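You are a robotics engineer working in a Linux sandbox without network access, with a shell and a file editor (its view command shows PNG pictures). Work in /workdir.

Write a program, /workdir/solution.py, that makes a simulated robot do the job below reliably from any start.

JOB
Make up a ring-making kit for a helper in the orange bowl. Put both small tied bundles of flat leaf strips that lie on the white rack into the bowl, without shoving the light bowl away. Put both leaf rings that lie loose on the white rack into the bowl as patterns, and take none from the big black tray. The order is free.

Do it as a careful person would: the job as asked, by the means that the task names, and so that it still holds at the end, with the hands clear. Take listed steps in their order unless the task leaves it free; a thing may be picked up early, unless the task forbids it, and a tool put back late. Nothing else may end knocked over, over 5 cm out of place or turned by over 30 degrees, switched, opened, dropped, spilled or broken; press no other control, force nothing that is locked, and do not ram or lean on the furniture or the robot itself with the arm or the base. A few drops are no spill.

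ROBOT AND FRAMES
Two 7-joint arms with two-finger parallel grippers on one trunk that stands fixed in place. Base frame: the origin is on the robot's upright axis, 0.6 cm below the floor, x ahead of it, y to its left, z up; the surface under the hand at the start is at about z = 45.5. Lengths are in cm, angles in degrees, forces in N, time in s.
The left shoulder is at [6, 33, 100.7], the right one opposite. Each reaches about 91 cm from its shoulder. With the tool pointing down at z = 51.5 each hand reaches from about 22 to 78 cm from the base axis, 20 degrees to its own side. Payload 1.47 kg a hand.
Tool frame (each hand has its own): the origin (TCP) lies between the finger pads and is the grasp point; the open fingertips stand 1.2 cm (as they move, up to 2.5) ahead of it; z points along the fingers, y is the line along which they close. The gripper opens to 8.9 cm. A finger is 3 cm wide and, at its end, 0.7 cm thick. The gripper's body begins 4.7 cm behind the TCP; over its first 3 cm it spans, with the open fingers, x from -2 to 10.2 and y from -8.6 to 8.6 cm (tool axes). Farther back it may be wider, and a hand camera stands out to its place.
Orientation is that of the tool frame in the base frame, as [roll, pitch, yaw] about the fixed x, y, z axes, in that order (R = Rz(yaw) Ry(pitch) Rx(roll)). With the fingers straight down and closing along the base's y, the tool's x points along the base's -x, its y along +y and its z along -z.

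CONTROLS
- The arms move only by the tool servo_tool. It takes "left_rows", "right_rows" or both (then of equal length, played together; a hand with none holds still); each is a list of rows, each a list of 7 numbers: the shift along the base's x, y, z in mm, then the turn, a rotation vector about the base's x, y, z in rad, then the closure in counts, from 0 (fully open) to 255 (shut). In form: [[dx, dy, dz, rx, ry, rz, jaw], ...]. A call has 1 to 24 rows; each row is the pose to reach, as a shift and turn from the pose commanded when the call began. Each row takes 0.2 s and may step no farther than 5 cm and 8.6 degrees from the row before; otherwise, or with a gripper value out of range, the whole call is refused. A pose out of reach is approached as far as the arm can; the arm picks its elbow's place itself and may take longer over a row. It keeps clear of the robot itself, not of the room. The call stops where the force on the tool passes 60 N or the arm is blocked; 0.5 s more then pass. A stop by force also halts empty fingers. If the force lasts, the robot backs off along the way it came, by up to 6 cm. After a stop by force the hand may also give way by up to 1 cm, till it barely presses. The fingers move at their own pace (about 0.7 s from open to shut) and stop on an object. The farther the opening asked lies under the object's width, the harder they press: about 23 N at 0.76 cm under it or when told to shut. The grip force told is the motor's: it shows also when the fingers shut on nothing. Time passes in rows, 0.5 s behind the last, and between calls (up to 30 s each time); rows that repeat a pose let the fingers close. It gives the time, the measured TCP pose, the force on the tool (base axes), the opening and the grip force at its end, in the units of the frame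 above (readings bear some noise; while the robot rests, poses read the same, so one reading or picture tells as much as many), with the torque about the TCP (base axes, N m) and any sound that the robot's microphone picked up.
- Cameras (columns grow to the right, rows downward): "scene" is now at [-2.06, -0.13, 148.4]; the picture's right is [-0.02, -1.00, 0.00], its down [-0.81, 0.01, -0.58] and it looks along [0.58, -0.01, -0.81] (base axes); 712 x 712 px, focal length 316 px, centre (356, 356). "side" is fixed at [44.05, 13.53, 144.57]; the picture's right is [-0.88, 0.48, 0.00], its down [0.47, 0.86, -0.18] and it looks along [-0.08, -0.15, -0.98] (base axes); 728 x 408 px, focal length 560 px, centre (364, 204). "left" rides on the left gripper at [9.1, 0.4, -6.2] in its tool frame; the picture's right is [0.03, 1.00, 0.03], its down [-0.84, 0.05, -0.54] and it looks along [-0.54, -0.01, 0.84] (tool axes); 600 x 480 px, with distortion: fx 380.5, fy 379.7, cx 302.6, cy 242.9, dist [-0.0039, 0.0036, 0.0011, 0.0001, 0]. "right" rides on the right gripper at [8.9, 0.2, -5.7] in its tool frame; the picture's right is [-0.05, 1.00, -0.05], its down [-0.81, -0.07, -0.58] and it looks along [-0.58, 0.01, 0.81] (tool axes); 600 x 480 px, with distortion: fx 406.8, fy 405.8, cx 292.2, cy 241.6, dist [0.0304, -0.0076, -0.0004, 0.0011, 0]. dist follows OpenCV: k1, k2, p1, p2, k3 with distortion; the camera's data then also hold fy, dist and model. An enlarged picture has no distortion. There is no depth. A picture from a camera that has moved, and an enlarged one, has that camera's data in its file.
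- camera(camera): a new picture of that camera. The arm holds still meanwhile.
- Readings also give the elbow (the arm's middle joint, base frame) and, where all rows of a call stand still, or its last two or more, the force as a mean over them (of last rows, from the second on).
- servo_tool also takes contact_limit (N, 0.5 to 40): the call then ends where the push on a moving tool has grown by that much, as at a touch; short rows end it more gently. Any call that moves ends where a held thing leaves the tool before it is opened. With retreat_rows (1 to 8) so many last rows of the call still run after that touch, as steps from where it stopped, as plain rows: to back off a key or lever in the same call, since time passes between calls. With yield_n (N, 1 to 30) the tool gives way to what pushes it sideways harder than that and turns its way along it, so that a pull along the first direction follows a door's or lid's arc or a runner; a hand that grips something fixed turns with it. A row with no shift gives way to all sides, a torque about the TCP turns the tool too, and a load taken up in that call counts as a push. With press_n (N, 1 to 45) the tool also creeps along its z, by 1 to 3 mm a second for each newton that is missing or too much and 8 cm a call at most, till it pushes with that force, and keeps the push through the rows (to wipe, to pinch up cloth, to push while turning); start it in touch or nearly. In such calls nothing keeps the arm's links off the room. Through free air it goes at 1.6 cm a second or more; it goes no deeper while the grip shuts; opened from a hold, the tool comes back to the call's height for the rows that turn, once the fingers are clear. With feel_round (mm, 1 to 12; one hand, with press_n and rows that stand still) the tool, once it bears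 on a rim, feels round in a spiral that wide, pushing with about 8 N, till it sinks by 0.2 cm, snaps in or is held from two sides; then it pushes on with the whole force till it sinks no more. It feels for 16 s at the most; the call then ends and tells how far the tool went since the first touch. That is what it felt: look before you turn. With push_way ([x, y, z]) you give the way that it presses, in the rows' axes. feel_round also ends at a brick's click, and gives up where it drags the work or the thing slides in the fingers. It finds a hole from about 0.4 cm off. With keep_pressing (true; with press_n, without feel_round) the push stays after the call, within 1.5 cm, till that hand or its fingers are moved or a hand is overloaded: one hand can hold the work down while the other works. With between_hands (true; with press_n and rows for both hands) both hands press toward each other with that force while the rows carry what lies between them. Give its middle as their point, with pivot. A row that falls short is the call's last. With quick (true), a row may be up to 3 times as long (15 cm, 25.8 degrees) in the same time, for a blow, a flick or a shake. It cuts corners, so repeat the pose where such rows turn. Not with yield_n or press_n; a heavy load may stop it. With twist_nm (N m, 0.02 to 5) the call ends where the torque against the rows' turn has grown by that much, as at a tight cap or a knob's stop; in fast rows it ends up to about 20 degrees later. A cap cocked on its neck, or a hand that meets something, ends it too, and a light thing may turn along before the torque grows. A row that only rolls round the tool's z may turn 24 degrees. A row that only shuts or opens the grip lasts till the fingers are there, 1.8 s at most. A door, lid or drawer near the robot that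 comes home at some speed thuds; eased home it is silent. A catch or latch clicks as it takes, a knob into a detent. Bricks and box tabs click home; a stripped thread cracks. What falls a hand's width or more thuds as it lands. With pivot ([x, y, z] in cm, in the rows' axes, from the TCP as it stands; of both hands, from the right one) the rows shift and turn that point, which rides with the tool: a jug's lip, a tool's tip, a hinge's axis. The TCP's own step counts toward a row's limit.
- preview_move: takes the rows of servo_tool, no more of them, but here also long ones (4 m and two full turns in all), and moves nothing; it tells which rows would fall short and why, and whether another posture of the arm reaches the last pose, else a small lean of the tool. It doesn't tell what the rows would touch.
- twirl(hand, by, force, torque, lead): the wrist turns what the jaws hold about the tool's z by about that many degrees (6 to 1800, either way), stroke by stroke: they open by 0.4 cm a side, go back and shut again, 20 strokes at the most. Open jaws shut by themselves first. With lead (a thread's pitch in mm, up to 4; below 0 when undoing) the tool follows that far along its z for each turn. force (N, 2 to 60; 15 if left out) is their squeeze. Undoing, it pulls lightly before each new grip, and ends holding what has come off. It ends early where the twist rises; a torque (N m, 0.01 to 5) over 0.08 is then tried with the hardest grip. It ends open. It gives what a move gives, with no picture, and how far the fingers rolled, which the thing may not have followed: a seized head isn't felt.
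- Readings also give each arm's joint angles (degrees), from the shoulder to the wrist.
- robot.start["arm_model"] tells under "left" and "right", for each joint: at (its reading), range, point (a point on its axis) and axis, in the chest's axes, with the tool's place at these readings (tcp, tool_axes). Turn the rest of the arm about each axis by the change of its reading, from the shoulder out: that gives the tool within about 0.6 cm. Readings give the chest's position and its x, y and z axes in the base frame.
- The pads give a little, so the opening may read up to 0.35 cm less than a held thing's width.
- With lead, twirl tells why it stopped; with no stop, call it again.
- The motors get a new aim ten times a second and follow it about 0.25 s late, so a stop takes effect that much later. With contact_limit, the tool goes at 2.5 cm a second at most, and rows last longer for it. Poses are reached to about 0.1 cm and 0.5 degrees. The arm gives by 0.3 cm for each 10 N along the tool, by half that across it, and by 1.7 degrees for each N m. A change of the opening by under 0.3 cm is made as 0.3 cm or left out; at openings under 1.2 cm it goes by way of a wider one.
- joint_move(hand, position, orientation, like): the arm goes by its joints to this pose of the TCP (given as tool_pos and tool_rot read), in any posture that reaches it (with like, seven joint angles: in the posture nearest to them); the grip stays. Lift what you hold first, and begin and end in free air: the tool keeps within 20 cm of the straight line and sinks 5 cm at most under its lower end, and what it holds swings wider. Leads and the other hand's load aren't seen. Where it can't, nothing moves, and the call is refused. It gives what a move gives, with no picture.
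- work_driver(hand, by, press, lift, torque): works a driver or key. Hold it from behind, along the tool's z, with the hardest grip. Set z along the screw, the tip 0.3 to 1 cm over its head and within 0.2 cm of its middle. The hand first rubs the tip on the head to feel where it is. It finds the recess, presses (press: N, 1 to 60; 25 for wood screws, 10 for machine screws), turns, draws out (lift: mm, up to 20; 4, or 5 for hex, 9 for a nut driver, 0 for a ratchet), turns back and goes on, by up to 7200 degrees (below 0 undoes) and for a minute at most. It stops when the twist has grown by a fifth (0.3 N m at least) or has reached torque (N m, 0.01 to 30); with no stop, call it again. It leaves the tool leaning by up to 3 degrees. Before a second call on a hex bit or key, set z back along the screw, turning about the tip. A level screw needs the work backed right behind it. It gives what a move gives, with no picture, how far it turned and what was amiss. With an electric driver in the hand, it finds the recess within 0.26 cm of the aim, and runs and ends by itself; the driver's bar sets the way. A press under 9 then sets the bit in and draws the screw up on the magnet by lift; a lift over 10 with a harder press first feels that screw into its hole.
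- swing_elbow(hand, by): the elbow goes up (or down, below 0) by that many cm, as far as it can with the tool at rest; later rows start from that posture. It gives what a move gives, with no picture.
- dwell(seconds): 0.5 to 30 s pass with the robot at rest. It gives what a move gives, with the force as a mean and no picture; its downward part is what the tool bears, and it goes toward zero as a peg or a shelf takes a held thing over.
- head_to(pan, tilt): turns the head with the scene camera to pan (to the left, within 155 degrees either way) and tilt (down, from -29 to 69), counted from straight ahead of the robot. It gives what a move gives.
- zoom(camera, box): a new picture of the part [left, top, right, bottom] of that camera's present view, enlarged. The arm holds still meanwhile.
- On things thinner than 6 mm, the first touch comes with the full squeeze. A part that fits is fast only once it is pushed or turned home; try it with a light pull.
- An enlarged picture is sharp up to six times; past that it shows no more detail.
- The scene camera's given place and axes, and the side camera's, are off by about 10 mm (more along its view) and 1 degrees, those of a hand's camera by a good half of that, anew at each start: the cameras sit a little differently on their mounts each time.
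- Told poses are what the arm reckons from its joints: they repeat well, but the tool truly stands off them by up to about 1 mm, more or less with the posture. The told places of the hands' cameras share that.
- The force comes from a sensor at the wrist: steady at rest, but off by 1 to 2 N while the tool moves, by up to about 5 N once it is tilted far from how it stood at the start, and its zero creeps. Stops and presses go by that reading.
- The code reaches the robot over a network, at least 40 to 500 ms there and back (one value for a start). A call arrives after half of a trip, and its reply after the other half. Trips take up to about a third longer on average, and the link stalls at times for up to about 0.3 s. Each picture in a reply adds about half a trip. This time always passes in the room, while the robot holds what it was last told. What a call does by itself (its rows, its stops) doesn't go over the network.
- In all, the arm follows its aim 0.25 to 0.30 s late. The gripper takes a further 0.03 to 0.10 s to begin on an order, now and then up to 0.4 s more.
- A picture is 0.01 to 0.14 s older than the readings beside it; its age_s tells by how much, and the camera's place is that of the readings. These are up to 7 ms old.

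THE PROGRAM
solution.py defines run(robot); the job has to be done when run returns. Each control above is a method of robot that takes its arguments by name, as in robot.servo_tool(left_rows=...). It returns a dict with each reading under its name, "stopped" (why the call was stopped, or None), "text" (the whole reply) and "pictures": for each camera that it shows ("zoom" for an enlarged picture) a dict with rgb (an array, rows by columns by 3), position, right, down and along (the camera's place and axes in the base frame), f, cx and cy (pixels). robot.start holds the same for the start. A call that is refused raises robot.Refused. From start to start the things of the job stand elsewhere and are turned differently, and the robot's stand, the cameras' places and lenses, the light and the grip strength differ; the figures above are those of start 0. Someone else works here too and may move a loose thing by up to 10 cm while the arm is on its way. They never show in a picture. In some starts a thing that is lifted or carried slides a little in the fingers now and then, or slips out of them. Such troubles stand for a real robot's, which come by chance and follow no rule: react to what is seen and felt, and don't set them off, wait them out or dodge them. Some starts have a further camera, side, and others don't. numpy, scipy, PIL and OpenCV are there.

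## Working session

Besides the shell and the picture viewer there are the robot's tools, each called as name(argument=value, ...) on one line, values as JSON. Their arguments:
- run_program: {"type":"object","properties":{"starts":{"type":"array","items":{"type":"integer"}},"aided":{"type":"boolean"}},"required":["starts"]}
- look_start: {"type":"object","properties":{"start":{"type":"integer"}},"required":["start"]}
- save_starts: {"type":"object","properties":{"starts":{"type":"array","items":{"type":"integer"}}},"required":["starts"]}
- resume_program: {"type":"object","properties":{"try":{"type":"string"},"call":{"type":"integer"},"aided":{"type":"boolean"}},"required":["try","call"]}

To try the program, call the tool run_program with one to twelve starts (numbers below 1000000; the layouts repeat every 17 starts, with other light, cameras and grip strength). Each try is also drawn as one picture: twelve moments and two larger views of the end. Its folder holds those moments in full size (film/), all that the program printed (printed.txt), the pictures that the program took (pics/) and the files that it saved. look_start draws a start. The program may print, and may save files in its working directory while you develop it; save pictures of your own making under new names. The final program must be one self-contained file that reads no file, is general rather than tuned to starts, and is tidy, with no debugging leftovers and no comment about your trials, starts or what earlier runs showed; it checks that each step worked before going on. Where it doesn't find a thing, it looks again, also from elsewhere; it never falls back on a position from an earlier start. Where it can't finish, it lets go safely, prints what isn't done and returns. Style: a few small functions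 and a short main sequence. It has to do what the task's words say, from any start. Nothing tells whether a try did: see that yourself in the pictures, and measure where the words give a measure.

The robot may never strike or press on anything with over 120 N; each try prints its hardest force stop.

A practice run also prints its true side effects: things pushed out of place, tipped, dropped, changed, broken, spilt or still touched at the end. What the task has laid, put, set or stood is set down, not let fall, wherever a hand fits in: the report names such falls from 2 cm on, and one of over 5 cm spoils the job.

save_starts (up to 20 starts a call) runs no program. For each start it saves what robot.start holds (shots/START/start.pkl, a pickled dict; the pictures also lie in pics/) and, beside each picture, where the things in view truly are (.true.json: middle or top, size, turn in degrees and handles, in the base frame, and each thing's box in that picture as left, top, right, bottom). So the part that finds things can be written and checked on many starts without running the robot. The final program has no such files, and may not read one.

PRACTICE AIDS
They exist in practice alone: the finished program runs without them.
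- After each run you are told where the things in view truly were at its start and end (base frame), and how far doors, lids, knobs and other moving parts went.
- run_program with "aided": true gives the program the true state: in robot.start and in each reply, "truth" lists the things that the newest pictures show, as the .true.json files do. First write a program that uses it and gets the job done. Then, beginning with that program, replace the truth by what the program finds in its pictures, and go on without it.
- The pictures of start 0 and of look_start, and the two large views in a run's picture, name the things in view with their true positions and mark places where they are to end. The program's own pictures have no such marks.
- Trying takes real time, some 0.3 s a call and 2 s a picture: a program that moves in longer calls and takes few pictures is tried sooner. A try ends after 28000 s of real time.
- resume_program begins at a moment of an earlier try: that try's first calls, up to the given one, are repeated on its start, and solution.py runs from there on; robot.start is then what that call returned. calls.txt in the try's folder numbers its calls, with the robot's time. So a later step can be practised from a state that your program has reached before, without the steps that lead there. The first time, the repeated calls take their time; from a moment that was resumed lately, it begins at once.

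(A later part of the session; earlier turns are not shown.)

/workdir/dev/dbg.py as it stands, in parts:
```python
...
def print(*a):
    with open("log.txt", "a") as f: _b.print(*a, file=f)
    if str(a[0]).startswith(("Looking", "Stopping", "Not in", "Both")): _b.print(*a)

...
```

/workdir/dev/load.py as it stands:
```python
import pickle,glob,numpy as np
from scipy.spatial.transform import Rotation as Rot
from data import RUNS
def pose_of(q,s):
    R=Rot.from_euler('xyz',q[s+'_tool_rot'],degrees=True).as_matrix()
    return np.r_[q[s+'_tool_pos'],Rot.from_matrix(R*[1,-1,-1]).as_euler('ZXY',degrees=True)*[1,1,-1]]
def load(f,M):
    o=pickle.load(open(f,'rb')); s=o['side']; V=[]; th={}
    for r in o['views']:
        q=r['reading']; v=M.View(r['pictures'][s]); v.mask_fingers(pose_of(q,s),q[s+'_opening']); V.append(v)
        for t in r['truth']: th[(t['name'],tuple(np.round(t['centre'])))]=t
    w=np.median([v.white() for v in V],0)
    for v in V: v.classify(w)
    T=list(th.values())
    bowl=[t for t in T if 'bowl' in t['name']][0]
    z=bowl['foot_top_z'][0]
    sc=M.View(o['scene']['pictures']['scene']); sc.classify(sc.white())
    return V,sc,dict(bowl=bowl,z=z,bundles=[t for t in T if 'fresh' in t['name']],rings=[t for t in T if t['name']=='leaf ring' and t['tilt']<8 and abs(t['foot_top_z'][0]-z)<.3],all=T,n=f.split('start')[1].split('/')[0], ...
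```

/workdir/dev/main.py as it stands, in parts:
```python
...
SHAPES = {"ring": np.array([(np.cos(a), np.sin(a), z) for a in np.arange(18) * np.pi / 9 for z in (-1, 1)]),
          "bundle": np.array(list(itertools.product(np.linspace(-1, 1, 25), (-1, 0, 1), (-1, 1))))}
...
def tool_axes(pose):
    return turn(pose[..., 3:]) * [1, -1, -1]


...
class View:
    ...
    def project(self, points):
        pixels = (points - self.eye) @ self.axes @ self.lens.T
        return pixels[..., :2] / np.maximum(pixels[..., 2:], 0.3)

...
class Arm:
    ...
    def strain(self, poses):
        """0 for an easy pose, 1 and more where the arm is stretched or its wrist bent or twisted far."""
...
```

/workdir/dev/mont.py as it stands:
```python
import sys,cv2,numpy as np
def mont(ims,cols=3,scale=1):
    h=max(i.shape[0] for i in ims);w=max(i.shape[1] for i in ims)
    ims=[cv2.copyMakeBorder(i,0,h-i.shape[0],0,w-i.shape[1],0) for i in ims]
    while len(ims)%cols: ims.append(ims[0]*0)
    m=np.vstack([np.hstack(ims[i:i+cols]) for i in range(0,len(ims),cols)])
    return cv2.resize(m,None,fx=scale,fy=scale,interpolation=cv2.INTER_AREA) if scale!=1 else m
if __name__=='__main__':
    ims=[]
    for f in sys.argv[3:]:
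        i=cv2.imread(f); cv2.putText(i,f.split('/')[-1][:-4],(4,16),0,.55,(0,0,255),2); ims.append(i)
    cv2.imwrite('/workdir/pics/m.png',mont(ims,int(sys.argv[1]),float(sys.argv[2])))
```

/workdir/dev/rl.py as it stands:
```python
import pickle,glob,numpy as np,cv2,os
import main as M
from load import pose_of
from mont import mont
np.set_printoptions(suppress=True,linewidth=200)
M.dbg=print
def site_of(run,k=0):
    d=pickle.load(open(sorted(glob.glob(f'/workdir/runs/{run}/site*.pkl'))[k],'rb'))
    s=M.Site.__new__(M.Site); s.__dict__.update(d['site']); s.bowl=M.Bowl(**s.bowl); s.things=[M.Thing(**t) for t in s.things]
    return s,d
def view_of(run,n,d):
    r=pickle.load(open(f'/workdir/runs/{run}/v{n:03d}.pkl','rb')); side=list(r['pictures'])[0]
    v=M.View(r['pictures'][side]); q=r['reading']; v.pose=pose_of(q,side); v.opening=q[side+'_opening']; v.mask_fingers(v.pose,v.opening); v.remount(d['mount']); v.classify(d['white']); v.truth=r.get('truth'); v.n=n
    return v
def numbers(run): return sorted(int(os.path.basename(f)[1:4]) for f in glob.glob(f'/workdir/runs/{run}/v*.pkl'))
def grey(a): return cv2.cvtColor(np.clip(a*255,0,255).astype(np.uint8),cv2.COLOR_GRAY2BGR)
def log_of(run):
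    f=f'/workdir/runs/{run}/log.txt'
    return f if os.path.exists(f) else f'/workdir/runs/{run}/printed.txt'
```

```bash
cd /workdir; grep -v "open 8.8[0-9]" runs/022_start26/log.txt | grep -v "bowl now None\|preview every" | cut -c1-290 | awk '/close look.*bundle/{f=1} f' | grep -v "^  #.*open [45]\.[0-9]* 0" | head -75
```

```text
close look #79 bundle [36.65  3.05 45.05] [175.   0.   0.] score 0.92 err [ 0.25 -0.05  0.05] yaw 175.0 tilt 0
close look #81 bundle [36.67  3.03 45.05] [175.   0.   0.] score 0.92 err [ 0.27 -0.07  0.05] yaw 175.0 tilt 0
close look #83 bundle [36.54  3.04 45.05] [175.   0.   0.] score 0.90 err [ 0.14 -0.06  0.05] yaw 175.0 tilt 0
  #85 t142 r [ 42.1   2.4  47.3 174.4  -3.4  36.1] err 0.06 [  26   89   12   61   12   59 -154] F [0.1, 0.6, 0.7] open 3.55 27.9 
  #86 t145 r [ 48.4   1.3  56.  174.4  -3.5  36.1] err 0.16 [  23   82   12   57   10   71 -153] F [0.2, 0.1, -0.8] open 3.55 28.0 
   hold 0.92 [-0.1  0.1 -1. ] [ 1.  0. -1.]
lifted #87 tcp [48.3   1.24 55.84] | ndle [42.6, 1.9, 53.5] yaw 175.0 tilt 0 z [52.1, 54.8]
plan [33.8 10.5 53.4 32.3 -3.5 22.4] cost 3.94 strain 0.34 twist -25.0
release [ 0.05 -3.26 -0.26] [392.   0. -14.] toward 157.0 clear [1.56]
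  #89 t152 r [33.8 10.5 59.4 32.3 -3.5 22.4] err 0.15 [ 22  95  66  98  57 -72 -82] F [-0.2, 0.1, -0.5] open 3.48 27.9 
bowl now [37.95 16.28 49.89]
over bowl #90 tcp [33.9  10.66 59.46] | ndle [38.2, 13.1, 55.6] yaw 32.0 tilt 16 z [52.0, 59.2] | ring [35.4, 15.2, 46.0] yaw -95.0 tilt 0 z [44.3, 47.6]
   hold 0.95 [ 0.  -0.  -1.1] [-0.  0. -4.]
  #91 t154 r [33.8 10.5 59.4 32.3 -3.5 22.4] err 0.06 [ 22  95  66  99  57 -72 -81] F [-0.3, 0.1, -0.6] open 3.48 27.8 
  #92 t155 r [33.8 10.5 53.4 32.3 -3.5 22.4] err 4.75 [ 22  97  65  97  56 -72 -81] F [-0.1, 0.1, -0.6] open 3.48 27.7 
lowered #93 tcp [33.79 10.45 58.18] | ndle [38.1, 12.9, 54.3] yaw 32.0 tilt 16 z [50.7, 58.0] | ring [35.4, 15.2, 46.0] yaw -95.0 tilt 0 z [44.3, 47.6]
bowl now [37.99 16.24 49.89]
in bowl #100 bundle [35.64 12.32 50.43] [385.   0. -11.] score 0.86 err [-0.16 -0.08  0.83] yaw 24.0 tilt 24
plan [ 43.7  -5.9  47.4   8.5  -9.  -12. ] cost 1.82 strain 0.22 twist -27.0
grip clearance [1.18 2.2  2.85 3.31] opening 5.19 shift 1.3
close look #103 bundle [42.24 -6.43 45.05] [9. 0. 0.] score 0.94 err [0.24 0.07 0.05] yaw 7.0 tilt 0
close look #105 bundle [42.27 -6.4  45.05] [8. 0. 0.] score 0.93 err [0.27 0.1  0.05] yaw 7.0 tilt 0
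close look #107 bundle [42.27 -6.45 45.05] [9. 0. 0.] score 0.91 err [0.27 0.05 0.05] yaw 7.0 tilt 0
  #109 t185 r [ 44.   -5.8  47.4   8.9  -9.4 -11.9] err 0.02 [ 66  81 -29  89  52  42   0] F [0.1, 0.0, 1.0] open 3.66 27.6 
  #110 t187 r [ 45.6  -4.1  56.    8.9  -9.4 -11.9] err 0.03 [ 70  70 -35  95  48  48   2] F [0.1, -0.2, -0.3] open 3.66 28.0 
   hold 0.86 [-0.2 -0.1 -0.5] [2. 0. 1.]
lifted #111 tcp [45.58 -4.12 56.01] | ndle [43.5, -4.7, 53.6] yaw 8.0 tilt 0 z [52.2, 54.9]
plan [ 34.9  18.7  53.1 179.9  -9.2   2.3] cost 3.86 strain 0.01 twist 119.0
release [-1.94  2.92  0.29] [182.   0.  14.] toward 157.0 clear [1.41]
  #113 t194 r [ 36.8  14.7  58.1 149.4  -9.2  -0.2] err 0.08 [  61   58   -3  104   13    8 -102] F [0.1, -0.2, -0.7] open 3.66 27.7 
  #114 t196 r [ 34.9  18.7  58.6 179.9  -9.2   2.3] err 0.02 [  52   61    8   96    0   17 -124] F [0.2, 0.1, -0.6] open 3.55 27.8 
bowl now [37.97 16.21 49.89]
over bowl #115 tcp [34.89 18.73 58.61] | ndle [36.4, 19.1, 55.6] yaw -179.0 tilt 15 z [52.2, 59.1] | bowl [38.0, 16.2, 46.8] yaw -78.0 tilt 0 z [43.6, 50.0] | ring [35.0, 16.1, 46.0] yaw -88.0 tilt 0 z [44.3, 47.6] | ring [37.3, 19.2, 46.0] yaw -43.0 tilt 0 z [44.3, 47.6]
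   hold 0.17 [-0.1 -0.1 -1.5] [-1.  0.  7.]
  #116 t197 r [ 34.9  18.7  58.8 179.8  -9.    2.4] err 0.06 [  52   61    8   96    0   18 -124] F [-0.1, 0.1, -0.2] open 3.55 28.0 
  #117 t204 r [43.3 -0.4 54.6 39.4 -9.3 -9.3] err 0.08 [ 76  70 -32  98  43  37 -18] F [-0.2, 0.0, -0.6] open 3.48 28.2 
  #118 t206 r [ 45.2  -4.6  53.7   8.9  -9.4 -11.9] err 0.09 [ 68  72 -33  94  49  46   2] F [0.2, 0.0, -0.6] open 3.48 27.3 
  #119 t209 r [ 44.   -5.8  47.4   8.9  -9.4 -11.9] err 0.48 [ 66  80 -30  89  52  42   1] F [0.8, 0.1, 3.1] open 3.48 27.7 stopped in row 2 (right hand): the force on the tool changed by as much as was asked; the commanded pose now lies on the row's line, as far along as the tool got
lowered #120 tcp [44.08 -5.67 47.85] | ndle [42.0, -6.4, 45.2] yaw 8.0 tilt 8 z [43.6, 46.8]
Looking again: the bundle has shifted in the fingers
bowl now [37.96 16.26 49.89]
   (weak ring [71.8  6.7 45.9] [64. 90.  0.] 0.46 )
SITE right floor 43.75 bowl [37.96 16.26 49.89] 9.81 rim [ 39.8 -12.   51.6] 269.5 mount [ 0.24  0.17  1.33  0.2   0.05 -0.01]
   ring [35.45 15.31 46.52] [347.   0.   0.] 0.84 [3.95 3.95 3.3 ]
   ring [37.19 19.03 46.47] [42.  0.  0.] 0.87 [3.89 3.89 3.26]
   bundle [35.6  12.34 50.43] [385.   0. -11.] 0.86 [16.48  3.58  2.6 ]
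   bundle [41.9  -6.58 45.05] [10.  0.  0.] 0.93 [16.48  3.58  2.6 ]
plan [ 43.7  -5.9  47.4   9.7  -9.  -12. ] cost 1.73 strain 0.2 twist -26.0
grip clearance [1.22 2.2  2.88 3.35] opening 5.19 shift 1.3
close look #152 bundle [42.29 -6.47 45.05] [10.  0.  0.] score 0.94 err [0.29 0.13 0.05] yaw 9.0 tilt 0
close look #154 bundle [42.29 -6.43 45.05] [10.  0.  0.] score 0.93 err [0.29 0.17 0.05] yaw 9.0 tilt 0
close look #156 bundle [42.29 -6.48 45.05] [10.  0.  0.] score 0.90 err [0.29 0.12 0.05] yaw 9.0 tilt 0
  #158 t267 r [ 44.   -5.8  47.4   9.9  -8.9 -11.9] err 0.04 [ 66  81 -30  89  54  42  -2] F [-0.3, -0.1, 0.9] open 3.66 28.0 
  #159 t269 r [ 45.6  -4.1  56.    9.9  -8.9 -11.9] err 0.08 [ 70  70 -36  95  49  49   0] F [0.1, -0.2, -0.8] open 3.63 27.7 
   hold 0.86 [-0.1 -0.1 -0.3] [ 3.  0. -0.]
lifted #160 tcp [45.56 -4.15 56.09] | ndle [43.6, -4.7, 53.7] yaw 9.0 tilt 0 z [52.3, 55.0]
plan [  34.8   18.7   53.1 -179.9   -8.7    2.2] cost 3.86 strain 0.01 twist 119.0
release [-1.94  2.92  0.29] [182.   0.  14.] toward 157.0 clear [1.43]
  #162 t276 r [ 36.8  14.6  58.1 149.7  -8.8  -0.3] err 0.12 [  63   59   -4  103   18   10 -106] F [-0.1, 0.3, -0.4] open 3.63 27.4 
  #163 t278 r [ 34.8  18.7  58.6 180.1  -8.7   2.2] err 0.12 [  54   61    6   96    4   17 -128] F [0.2, -0.2, -0.5] open 3.63 27.3 
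bowl now [37.96 16.23 49.89]
over bowl #164 tcp [34.91 18.64 58.63] | ndle [36.3, 19.0, 55.8] yaw -179.0 tilt 14 z [52.5, 59.1] | bowl [38.0, 16.2, 46.8] yaw -78.0 tilt 0 z [43.6, 50.0] | ring [35.0, 16.1, 46.0] yaw -88.0 tilt 0 z [44.3, 47.6] | ring [37.3, 19.2, 46.0] yaw -43.0 tilt 0 z [44.3, 47.6]
   hold 0.87 [ 0.  -0.4 -0.2] [-1.  0. -1.]
  #165 t279 r [ 34.8  18.7  58.6 180.1  -8.7   2.2] err 0.11 [  54   61    6   96    4   17 -127] F [0.1, -0.2, -0.7] open 3.63 28.4 
  #166 t282 r [ 34.8  18.7  53.1 180.1  -8.7   2.2] err 0.18 [  55   70    5   89    6   15 -130] F [-0.2, 0.1, -0.5] open 3.63 28.3 
lowered #167 tcp [34.86 18.6  52.99] | ndle [36.3, 19.0, 50.1] yaw -178.0 tilt 14 z [46.8, 53.4] | bowl [38.0, 16.2, 46.8] yaw -78.0 tilt 0 z [43.6, 50.0] | ring [35.0, 16.1, 46.0] yaw -88.0 tilt 0 z [44.3, 47.6] | ring [37.3, 19.2, 46.0] yaw -43.0 tilt 0 z [44.3, 47.6]
bowl now [38.01 16.2  49.89]
in bowl #174 bundle [36.41 18.88 49.9 ] [182.   0.  13.] score 0.90 err [-0.09 -0.12  0.2 ] yaw -178.0 tilt 14
in bowl #174 bundle [35.65 12.27 49.59] [385.   0. -22.] score 0.90 err [-0.15 -0.13 -0.01] yaw 24.0 tilt 24
Both rings and both bundles are in the bowl.
```

```bash
cd /workdir; grep -n "not under" runs/022_start34/log.txt | head -1; n=$(grep -n "not under" runs/022_start34/log.txt | head -1 | cut -d: -f1); sed -n "$((n-24)),$((n))p" runs/022_start34/log.txt | cut -c1-200
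```

```text
188:Looking again: the bowl is not under the hand
close look #136 bundle [37.55 -5.25 46.61] [9. 0. 0.] score 0.94 err [-0.05  0.05 -0.29] yaw 9.0 tilt 0
  #137 t256 l [  39.3   -3.8   52.1 -170.9   12.     6. ] err 0.12 [ 16  70  20 106 -54   7 -94] F [0.3, -0.5, 0.8] open 5.37 0.0 
bowl now None
close look #138 bundle [37.21 -5.28 46.61] [9. 0. 0.] score 0.92 err [-0.39  0.02 -0.29] yaw 9.0 tilt 0
  #139 t259 l [  38.7   -4.5   49.  -170.9   12.     6. ] err 0.07 [ 19  75  18 101 -55   5 -93] F [0.2, -0.6, 0.7] open 5.37 0.1 
  #140 t260 l [  38.6   -4.5   49.  -170.7   12.1    5.9] err 0.05 [ 20  75  18 101 -55   4 -93] F [0.4, -0.6, 1.1] open 3.8 28.2 
  #141 t263 l [  39.2   -2.4   57.9 -170.9   12.2    5.8] err 0.05 [ 10  60  24 115 -54   9 -95] F [-0.1, -0.1, 0.2] open 3.8 28.0 
   hold 0.93 [ 0.1  0.1 -0.2] [-2.  0.  1.]
lifted #142 tcp [39.27 -2.44 57.86] | ndle [38.2, -2.9, 55.8] yaw 8.0 tilt 0 z [54.4, 57.2]
plan [34.4 19.4 54.4 44.2 11.8 -8.6] cost 6.21 strain 1.0 twist -70.0
preview every row is in reach
release [-3.48  0.69 -0.17] [-133.    0.   14.] toward -123.0 clear [0.97]
  #144 t270 l [ 36.   12.3  59.6 -25.3  11.9  -3.9] err 0.05 [ 64  45 -18 136  22   9   4] F [0.5, -0.3, 0.2] open 3.8 27.9 
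  #145 t274 l [34.4 19.4 60.4 44.2 11.8 -8.6] err 0.08 [ 49  41 -17 138  49  23  31] F [0.0, -0.3, 0.3] open 3.8 27.9 
bowl now None
  #147 t277 l [38.4 18.6 76.4 44.1 11.8 -8.3] err 0.08 [ 64  15 -41 140  18  45  53] F [0.4, -0.4, 0.3] open 3.8 27.2 
bowl now None
  #149 t284 l [  38.9    4.    62.2 -101.3   12.1    1.3] err 0.08 [ 54  43 -15 136 -27 -10 -30] F [0.4, -0.3, 0.7] open 3.8 28.2 
  #150 t287 l [  39.    -3.    55.3 -170.9   12.2    5.8] err 0.06 [ 12  65  24 111 -60   9 -90] F [0.3, -0.5, 0.5] open 3.8 27.5 
  #151 t291 l [  38.6   -4.5   49.  -170.9   12.2    5.8] err 0.13 [ 18  76  19 101 -62   6 -88] F [0.3, -0.3, 0.5] open 3.8 27.9 stopped in row 2 (left hand): the force on the tool changed by as much
lowered #152 tcp [38.48 -4.47 49.02] | ndle [37.5, -4.9, 46.9] yaw 8.0 tilt 1 z [45.5, 48.4]
  #153 t293 l [  38.5   -4.5   49.  -170.9   12.3    5.6] err 0.14 [ 17  76  20 100 -61   6 -88] F [0.2, -0.3, 0.4] open 4.52 0.1 
  #154 t295 l [  38.9   -3.6   52.9 -171.    12.3    5.7] err 0.08 [ 14  69  22 107 -61   8 -89] F [0.2, -0.6, 0.7] open 4.52 0.1 
  #155 t297 l [  39.3   -1.7   61.  -171.    12.3    5.7] err 0.06 [  4  56  30 119 -58  13 -93] F [0.1, -0.1, 0.6] open 4.52 0.1 
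Looking again: the bowl is not under the hand
```

```bash
cd /workdir/dev; python3 - <<'EOF'
from rl import *
ims=[]
for run,ns in (('022_start34',(146,148)),):
    s,d=site_of(run)
    for n in ns:
        v=view_of(run,n,d); im=v.rgb[...,::-1].copy(); im[v.valid==0]//=2
        cv2.polylines(im,[v.project(s.bowl.top+M.SHAPES['ring'][::2]*[s.bowl.radius,s.bowl.radius,0]).astype(np.int32)],True,(255,0,0),1)
        ims+=[im,grey(v.orange*1.)]
cv2.imwrite('/workdir/pics/m.png',mont(ims,2,.8))
EOF
grep -c "" ../runs/022_start34/log.txt; grep "release" ../runs/022_start34/log.txt | head -5
```

```text
400
release [ 0.87 -3.14 -3.5 ] [292.   0.   0.] toward -123.0 clear [1.5]
release [-3.21 -0.54 -3.51] [90.  0.  0.] toward -122.0 clear [1.33]
release [ 1.72 -2.82 -0.17] [ 62.   0. -14.] toward -123.0 clear [2.64]
release [-3.48  0.69 -0.17] [-133.    0.   14.] toward -123.0 clear [0.97]
release [-3.48  0.69 -0.17] [-132.    0.   14.] toward -122.0 clear [1.02]
```

View /workdir/pics/m.png

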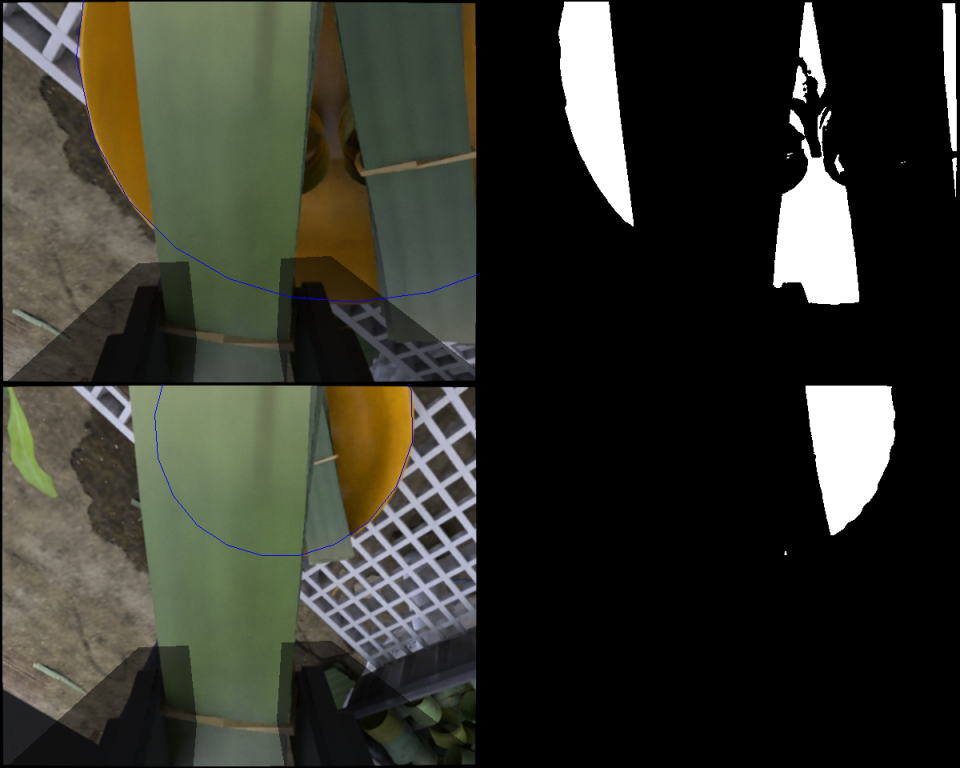

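```bash
cd /workdir/dev; python3 - <<'EOF'
from rl import *; import re
rows=[]; errs=[]
class R: start={}
for run in sorted(os.listdir('/workdir/runs')):
    if not os.path.exists(log_of(run)) or run<'013': continue
    for l in open(log_of(run)):
        m=re.match(r'  #(\d+) t\d+ ([lr]) \[(.*?)\] err (\S+) \[(.*?)\]',l)
        if m:
            p=np.array(m[3].split(),float); j=np.array(m[5].split(),float); a=M.Arm(R,'left' if m[2]=='l' else 'right')
            w=p[:3]-24.7*M.tool_axes(p)[:,2]
            rows.append((np.hypot(*w[:2]),np.linalg.norm(w-a.shoulder),j[5],j[4],float(m[4]),a.strain(p),j[3]))
            if float(m[4])>.7 and 'stopped' not in l: errs.append(f'{run} {m[1]} {m[2]} {p} {m[4]} {j} w {w.round()}')
R=np.array(rows)
for lo in range(10,50,3):
    q=R[(R[:,0]>=lo)&(R[:,0]<lo+3)]
    if len(q): print(lo,len(q),'j6 min/5%/med',q[:,2].min(),np.percentile(q[:,2],5).round(),np.median(q[:,2]),'j5 min',q[:,3].min(),'j4 max',q[:,6].max())
print(*errs[:14],sep='\n')
import pickle; print([j['range'] for j in pickle.load(open('/workdir/shots/0/start.pkl','rb'))['arm_model']['right']['joints']] if 'joints' in pickle.load(open('/workdir/shots/0/start.pkl','rb'))['arm_model']['right'] else '')
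EOF
```

```text
16 1 j6 min/5%/med -10.0 -10.0 -10.0 j5 min -2.0 j4 max 138.0
19 3 j6 min/5%/med -11.0 -6.0 36.0 j5 min -83.0 j4 max 136.0
22 6 j6 min/5%/med -76.0 -76.0 10.0 j5 min -90.0 j4 max 134.0
25 10 j6 min/5%/med -72.0 -72.0 -20.5 j5 min -13.0 j4 max 162.0
28 23 j6 min/5%/med -31.0 -31.0 -29.0 j5 min -12.0 j4 max 151.0
31 70 j6 min/5%/med -25.0 -24.0 -15.0 j5 min -34.0 j4 max 157.0
34 112 j6 min/5%/med -21.0 -10.0 9.0 j5 min -97.0 j4 max 138.0
37 158 j6 min/5%/med -28.0 -13.0 18.0 j5 min -129.0 j4 max 156.0
40 219 j6 min/5%/med -29.0 -19.0 16.0 j5 min -95.0 j4 max 149.0
43 185 j6 min/5%/med -75.0 -17.0 25.0 j5 min -140.0 j4 max 163.0
46 202 j6 min/5%/med -81.0 -18.0 20.0 j5 min -138.0 j4 max 166.0
49 175 j6 min/5%/med -36.0 -26.0 28.0 j5 min -133.0 j4 max 162.0
014_start25 137 l [  51.5   -4.    70.6 -155.5   -7.8   19.9] 5.53 [  36.   85.  -30.   33. -130.  -82.   58.] w [60. -3. 94.]
014_start25 139 l [  57.     4.6   70.1 -167.9    1.4   24.5] 9.94 [  35.   87.  -32.   27. -129.  -83.   59.] w [67.  7. 93.]
014_start25 149 l [  64.5    0.5   71.5 -105.3    3.2   12.2] 6.44 [  23.   85.  -36.   28. -120.  -64.   93.] w [65.  6. 96.]
016_start26 77 r [ 24.9   2.7  67.7 175.5  -2.9 -18.1] 7.17 [ 94.  48. -24. 138.  -2. -10. -95.] w [17.  2. 91.]
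016_start26 78 r [ 43.4  17.2  73.3 138.4  -4.5  25.6] 24.89 [ 94.  48. -24. 138.  -2. -10. -95.] w [50.  9. 96.]
016_start26 80 r [ 40.3  16.2  74.3 189.7  -4.7  16.9] 22.96 [ 94.  48. -24. 138.  -2. -10. -95.] w [48. 16. 98.]
016_start26 82 r [ 39.4   1.4  73.7 147.9  -9.4  22.6] 17.84 [ 94.  48. -24. 138.  -2. -10. -95.] w [45. -7. 96.]
016_start26 84 r [ 37.3 -13.1  73.   99.7  -7.4  30.1] 22.68 [ 94.  48. -24. 138.  -2. -10. -95.] w [ 37. -26.  94.]
016_start26 86 r [ 45.9 -20.4  73.  132.1 -14.2  32.3] 32.39 [ 94.  48. -24. 138.  -2. -10. -95.] w [ 51. -34.  93.]
016_start26 257 r [ 46.5  19.5  73.2 131.6   4.4  26.7] 9.76 [  15.   90.   82.   68.   91.  -70. -176.] w [55. 12. 95.]
022_start26 92 r [33.8 10.5 53.4 32.3 -3.5 22.4] 4.75 [ 22.  97.  65.  97.  56. -72. -81.] w [25.  7. 76.]
```

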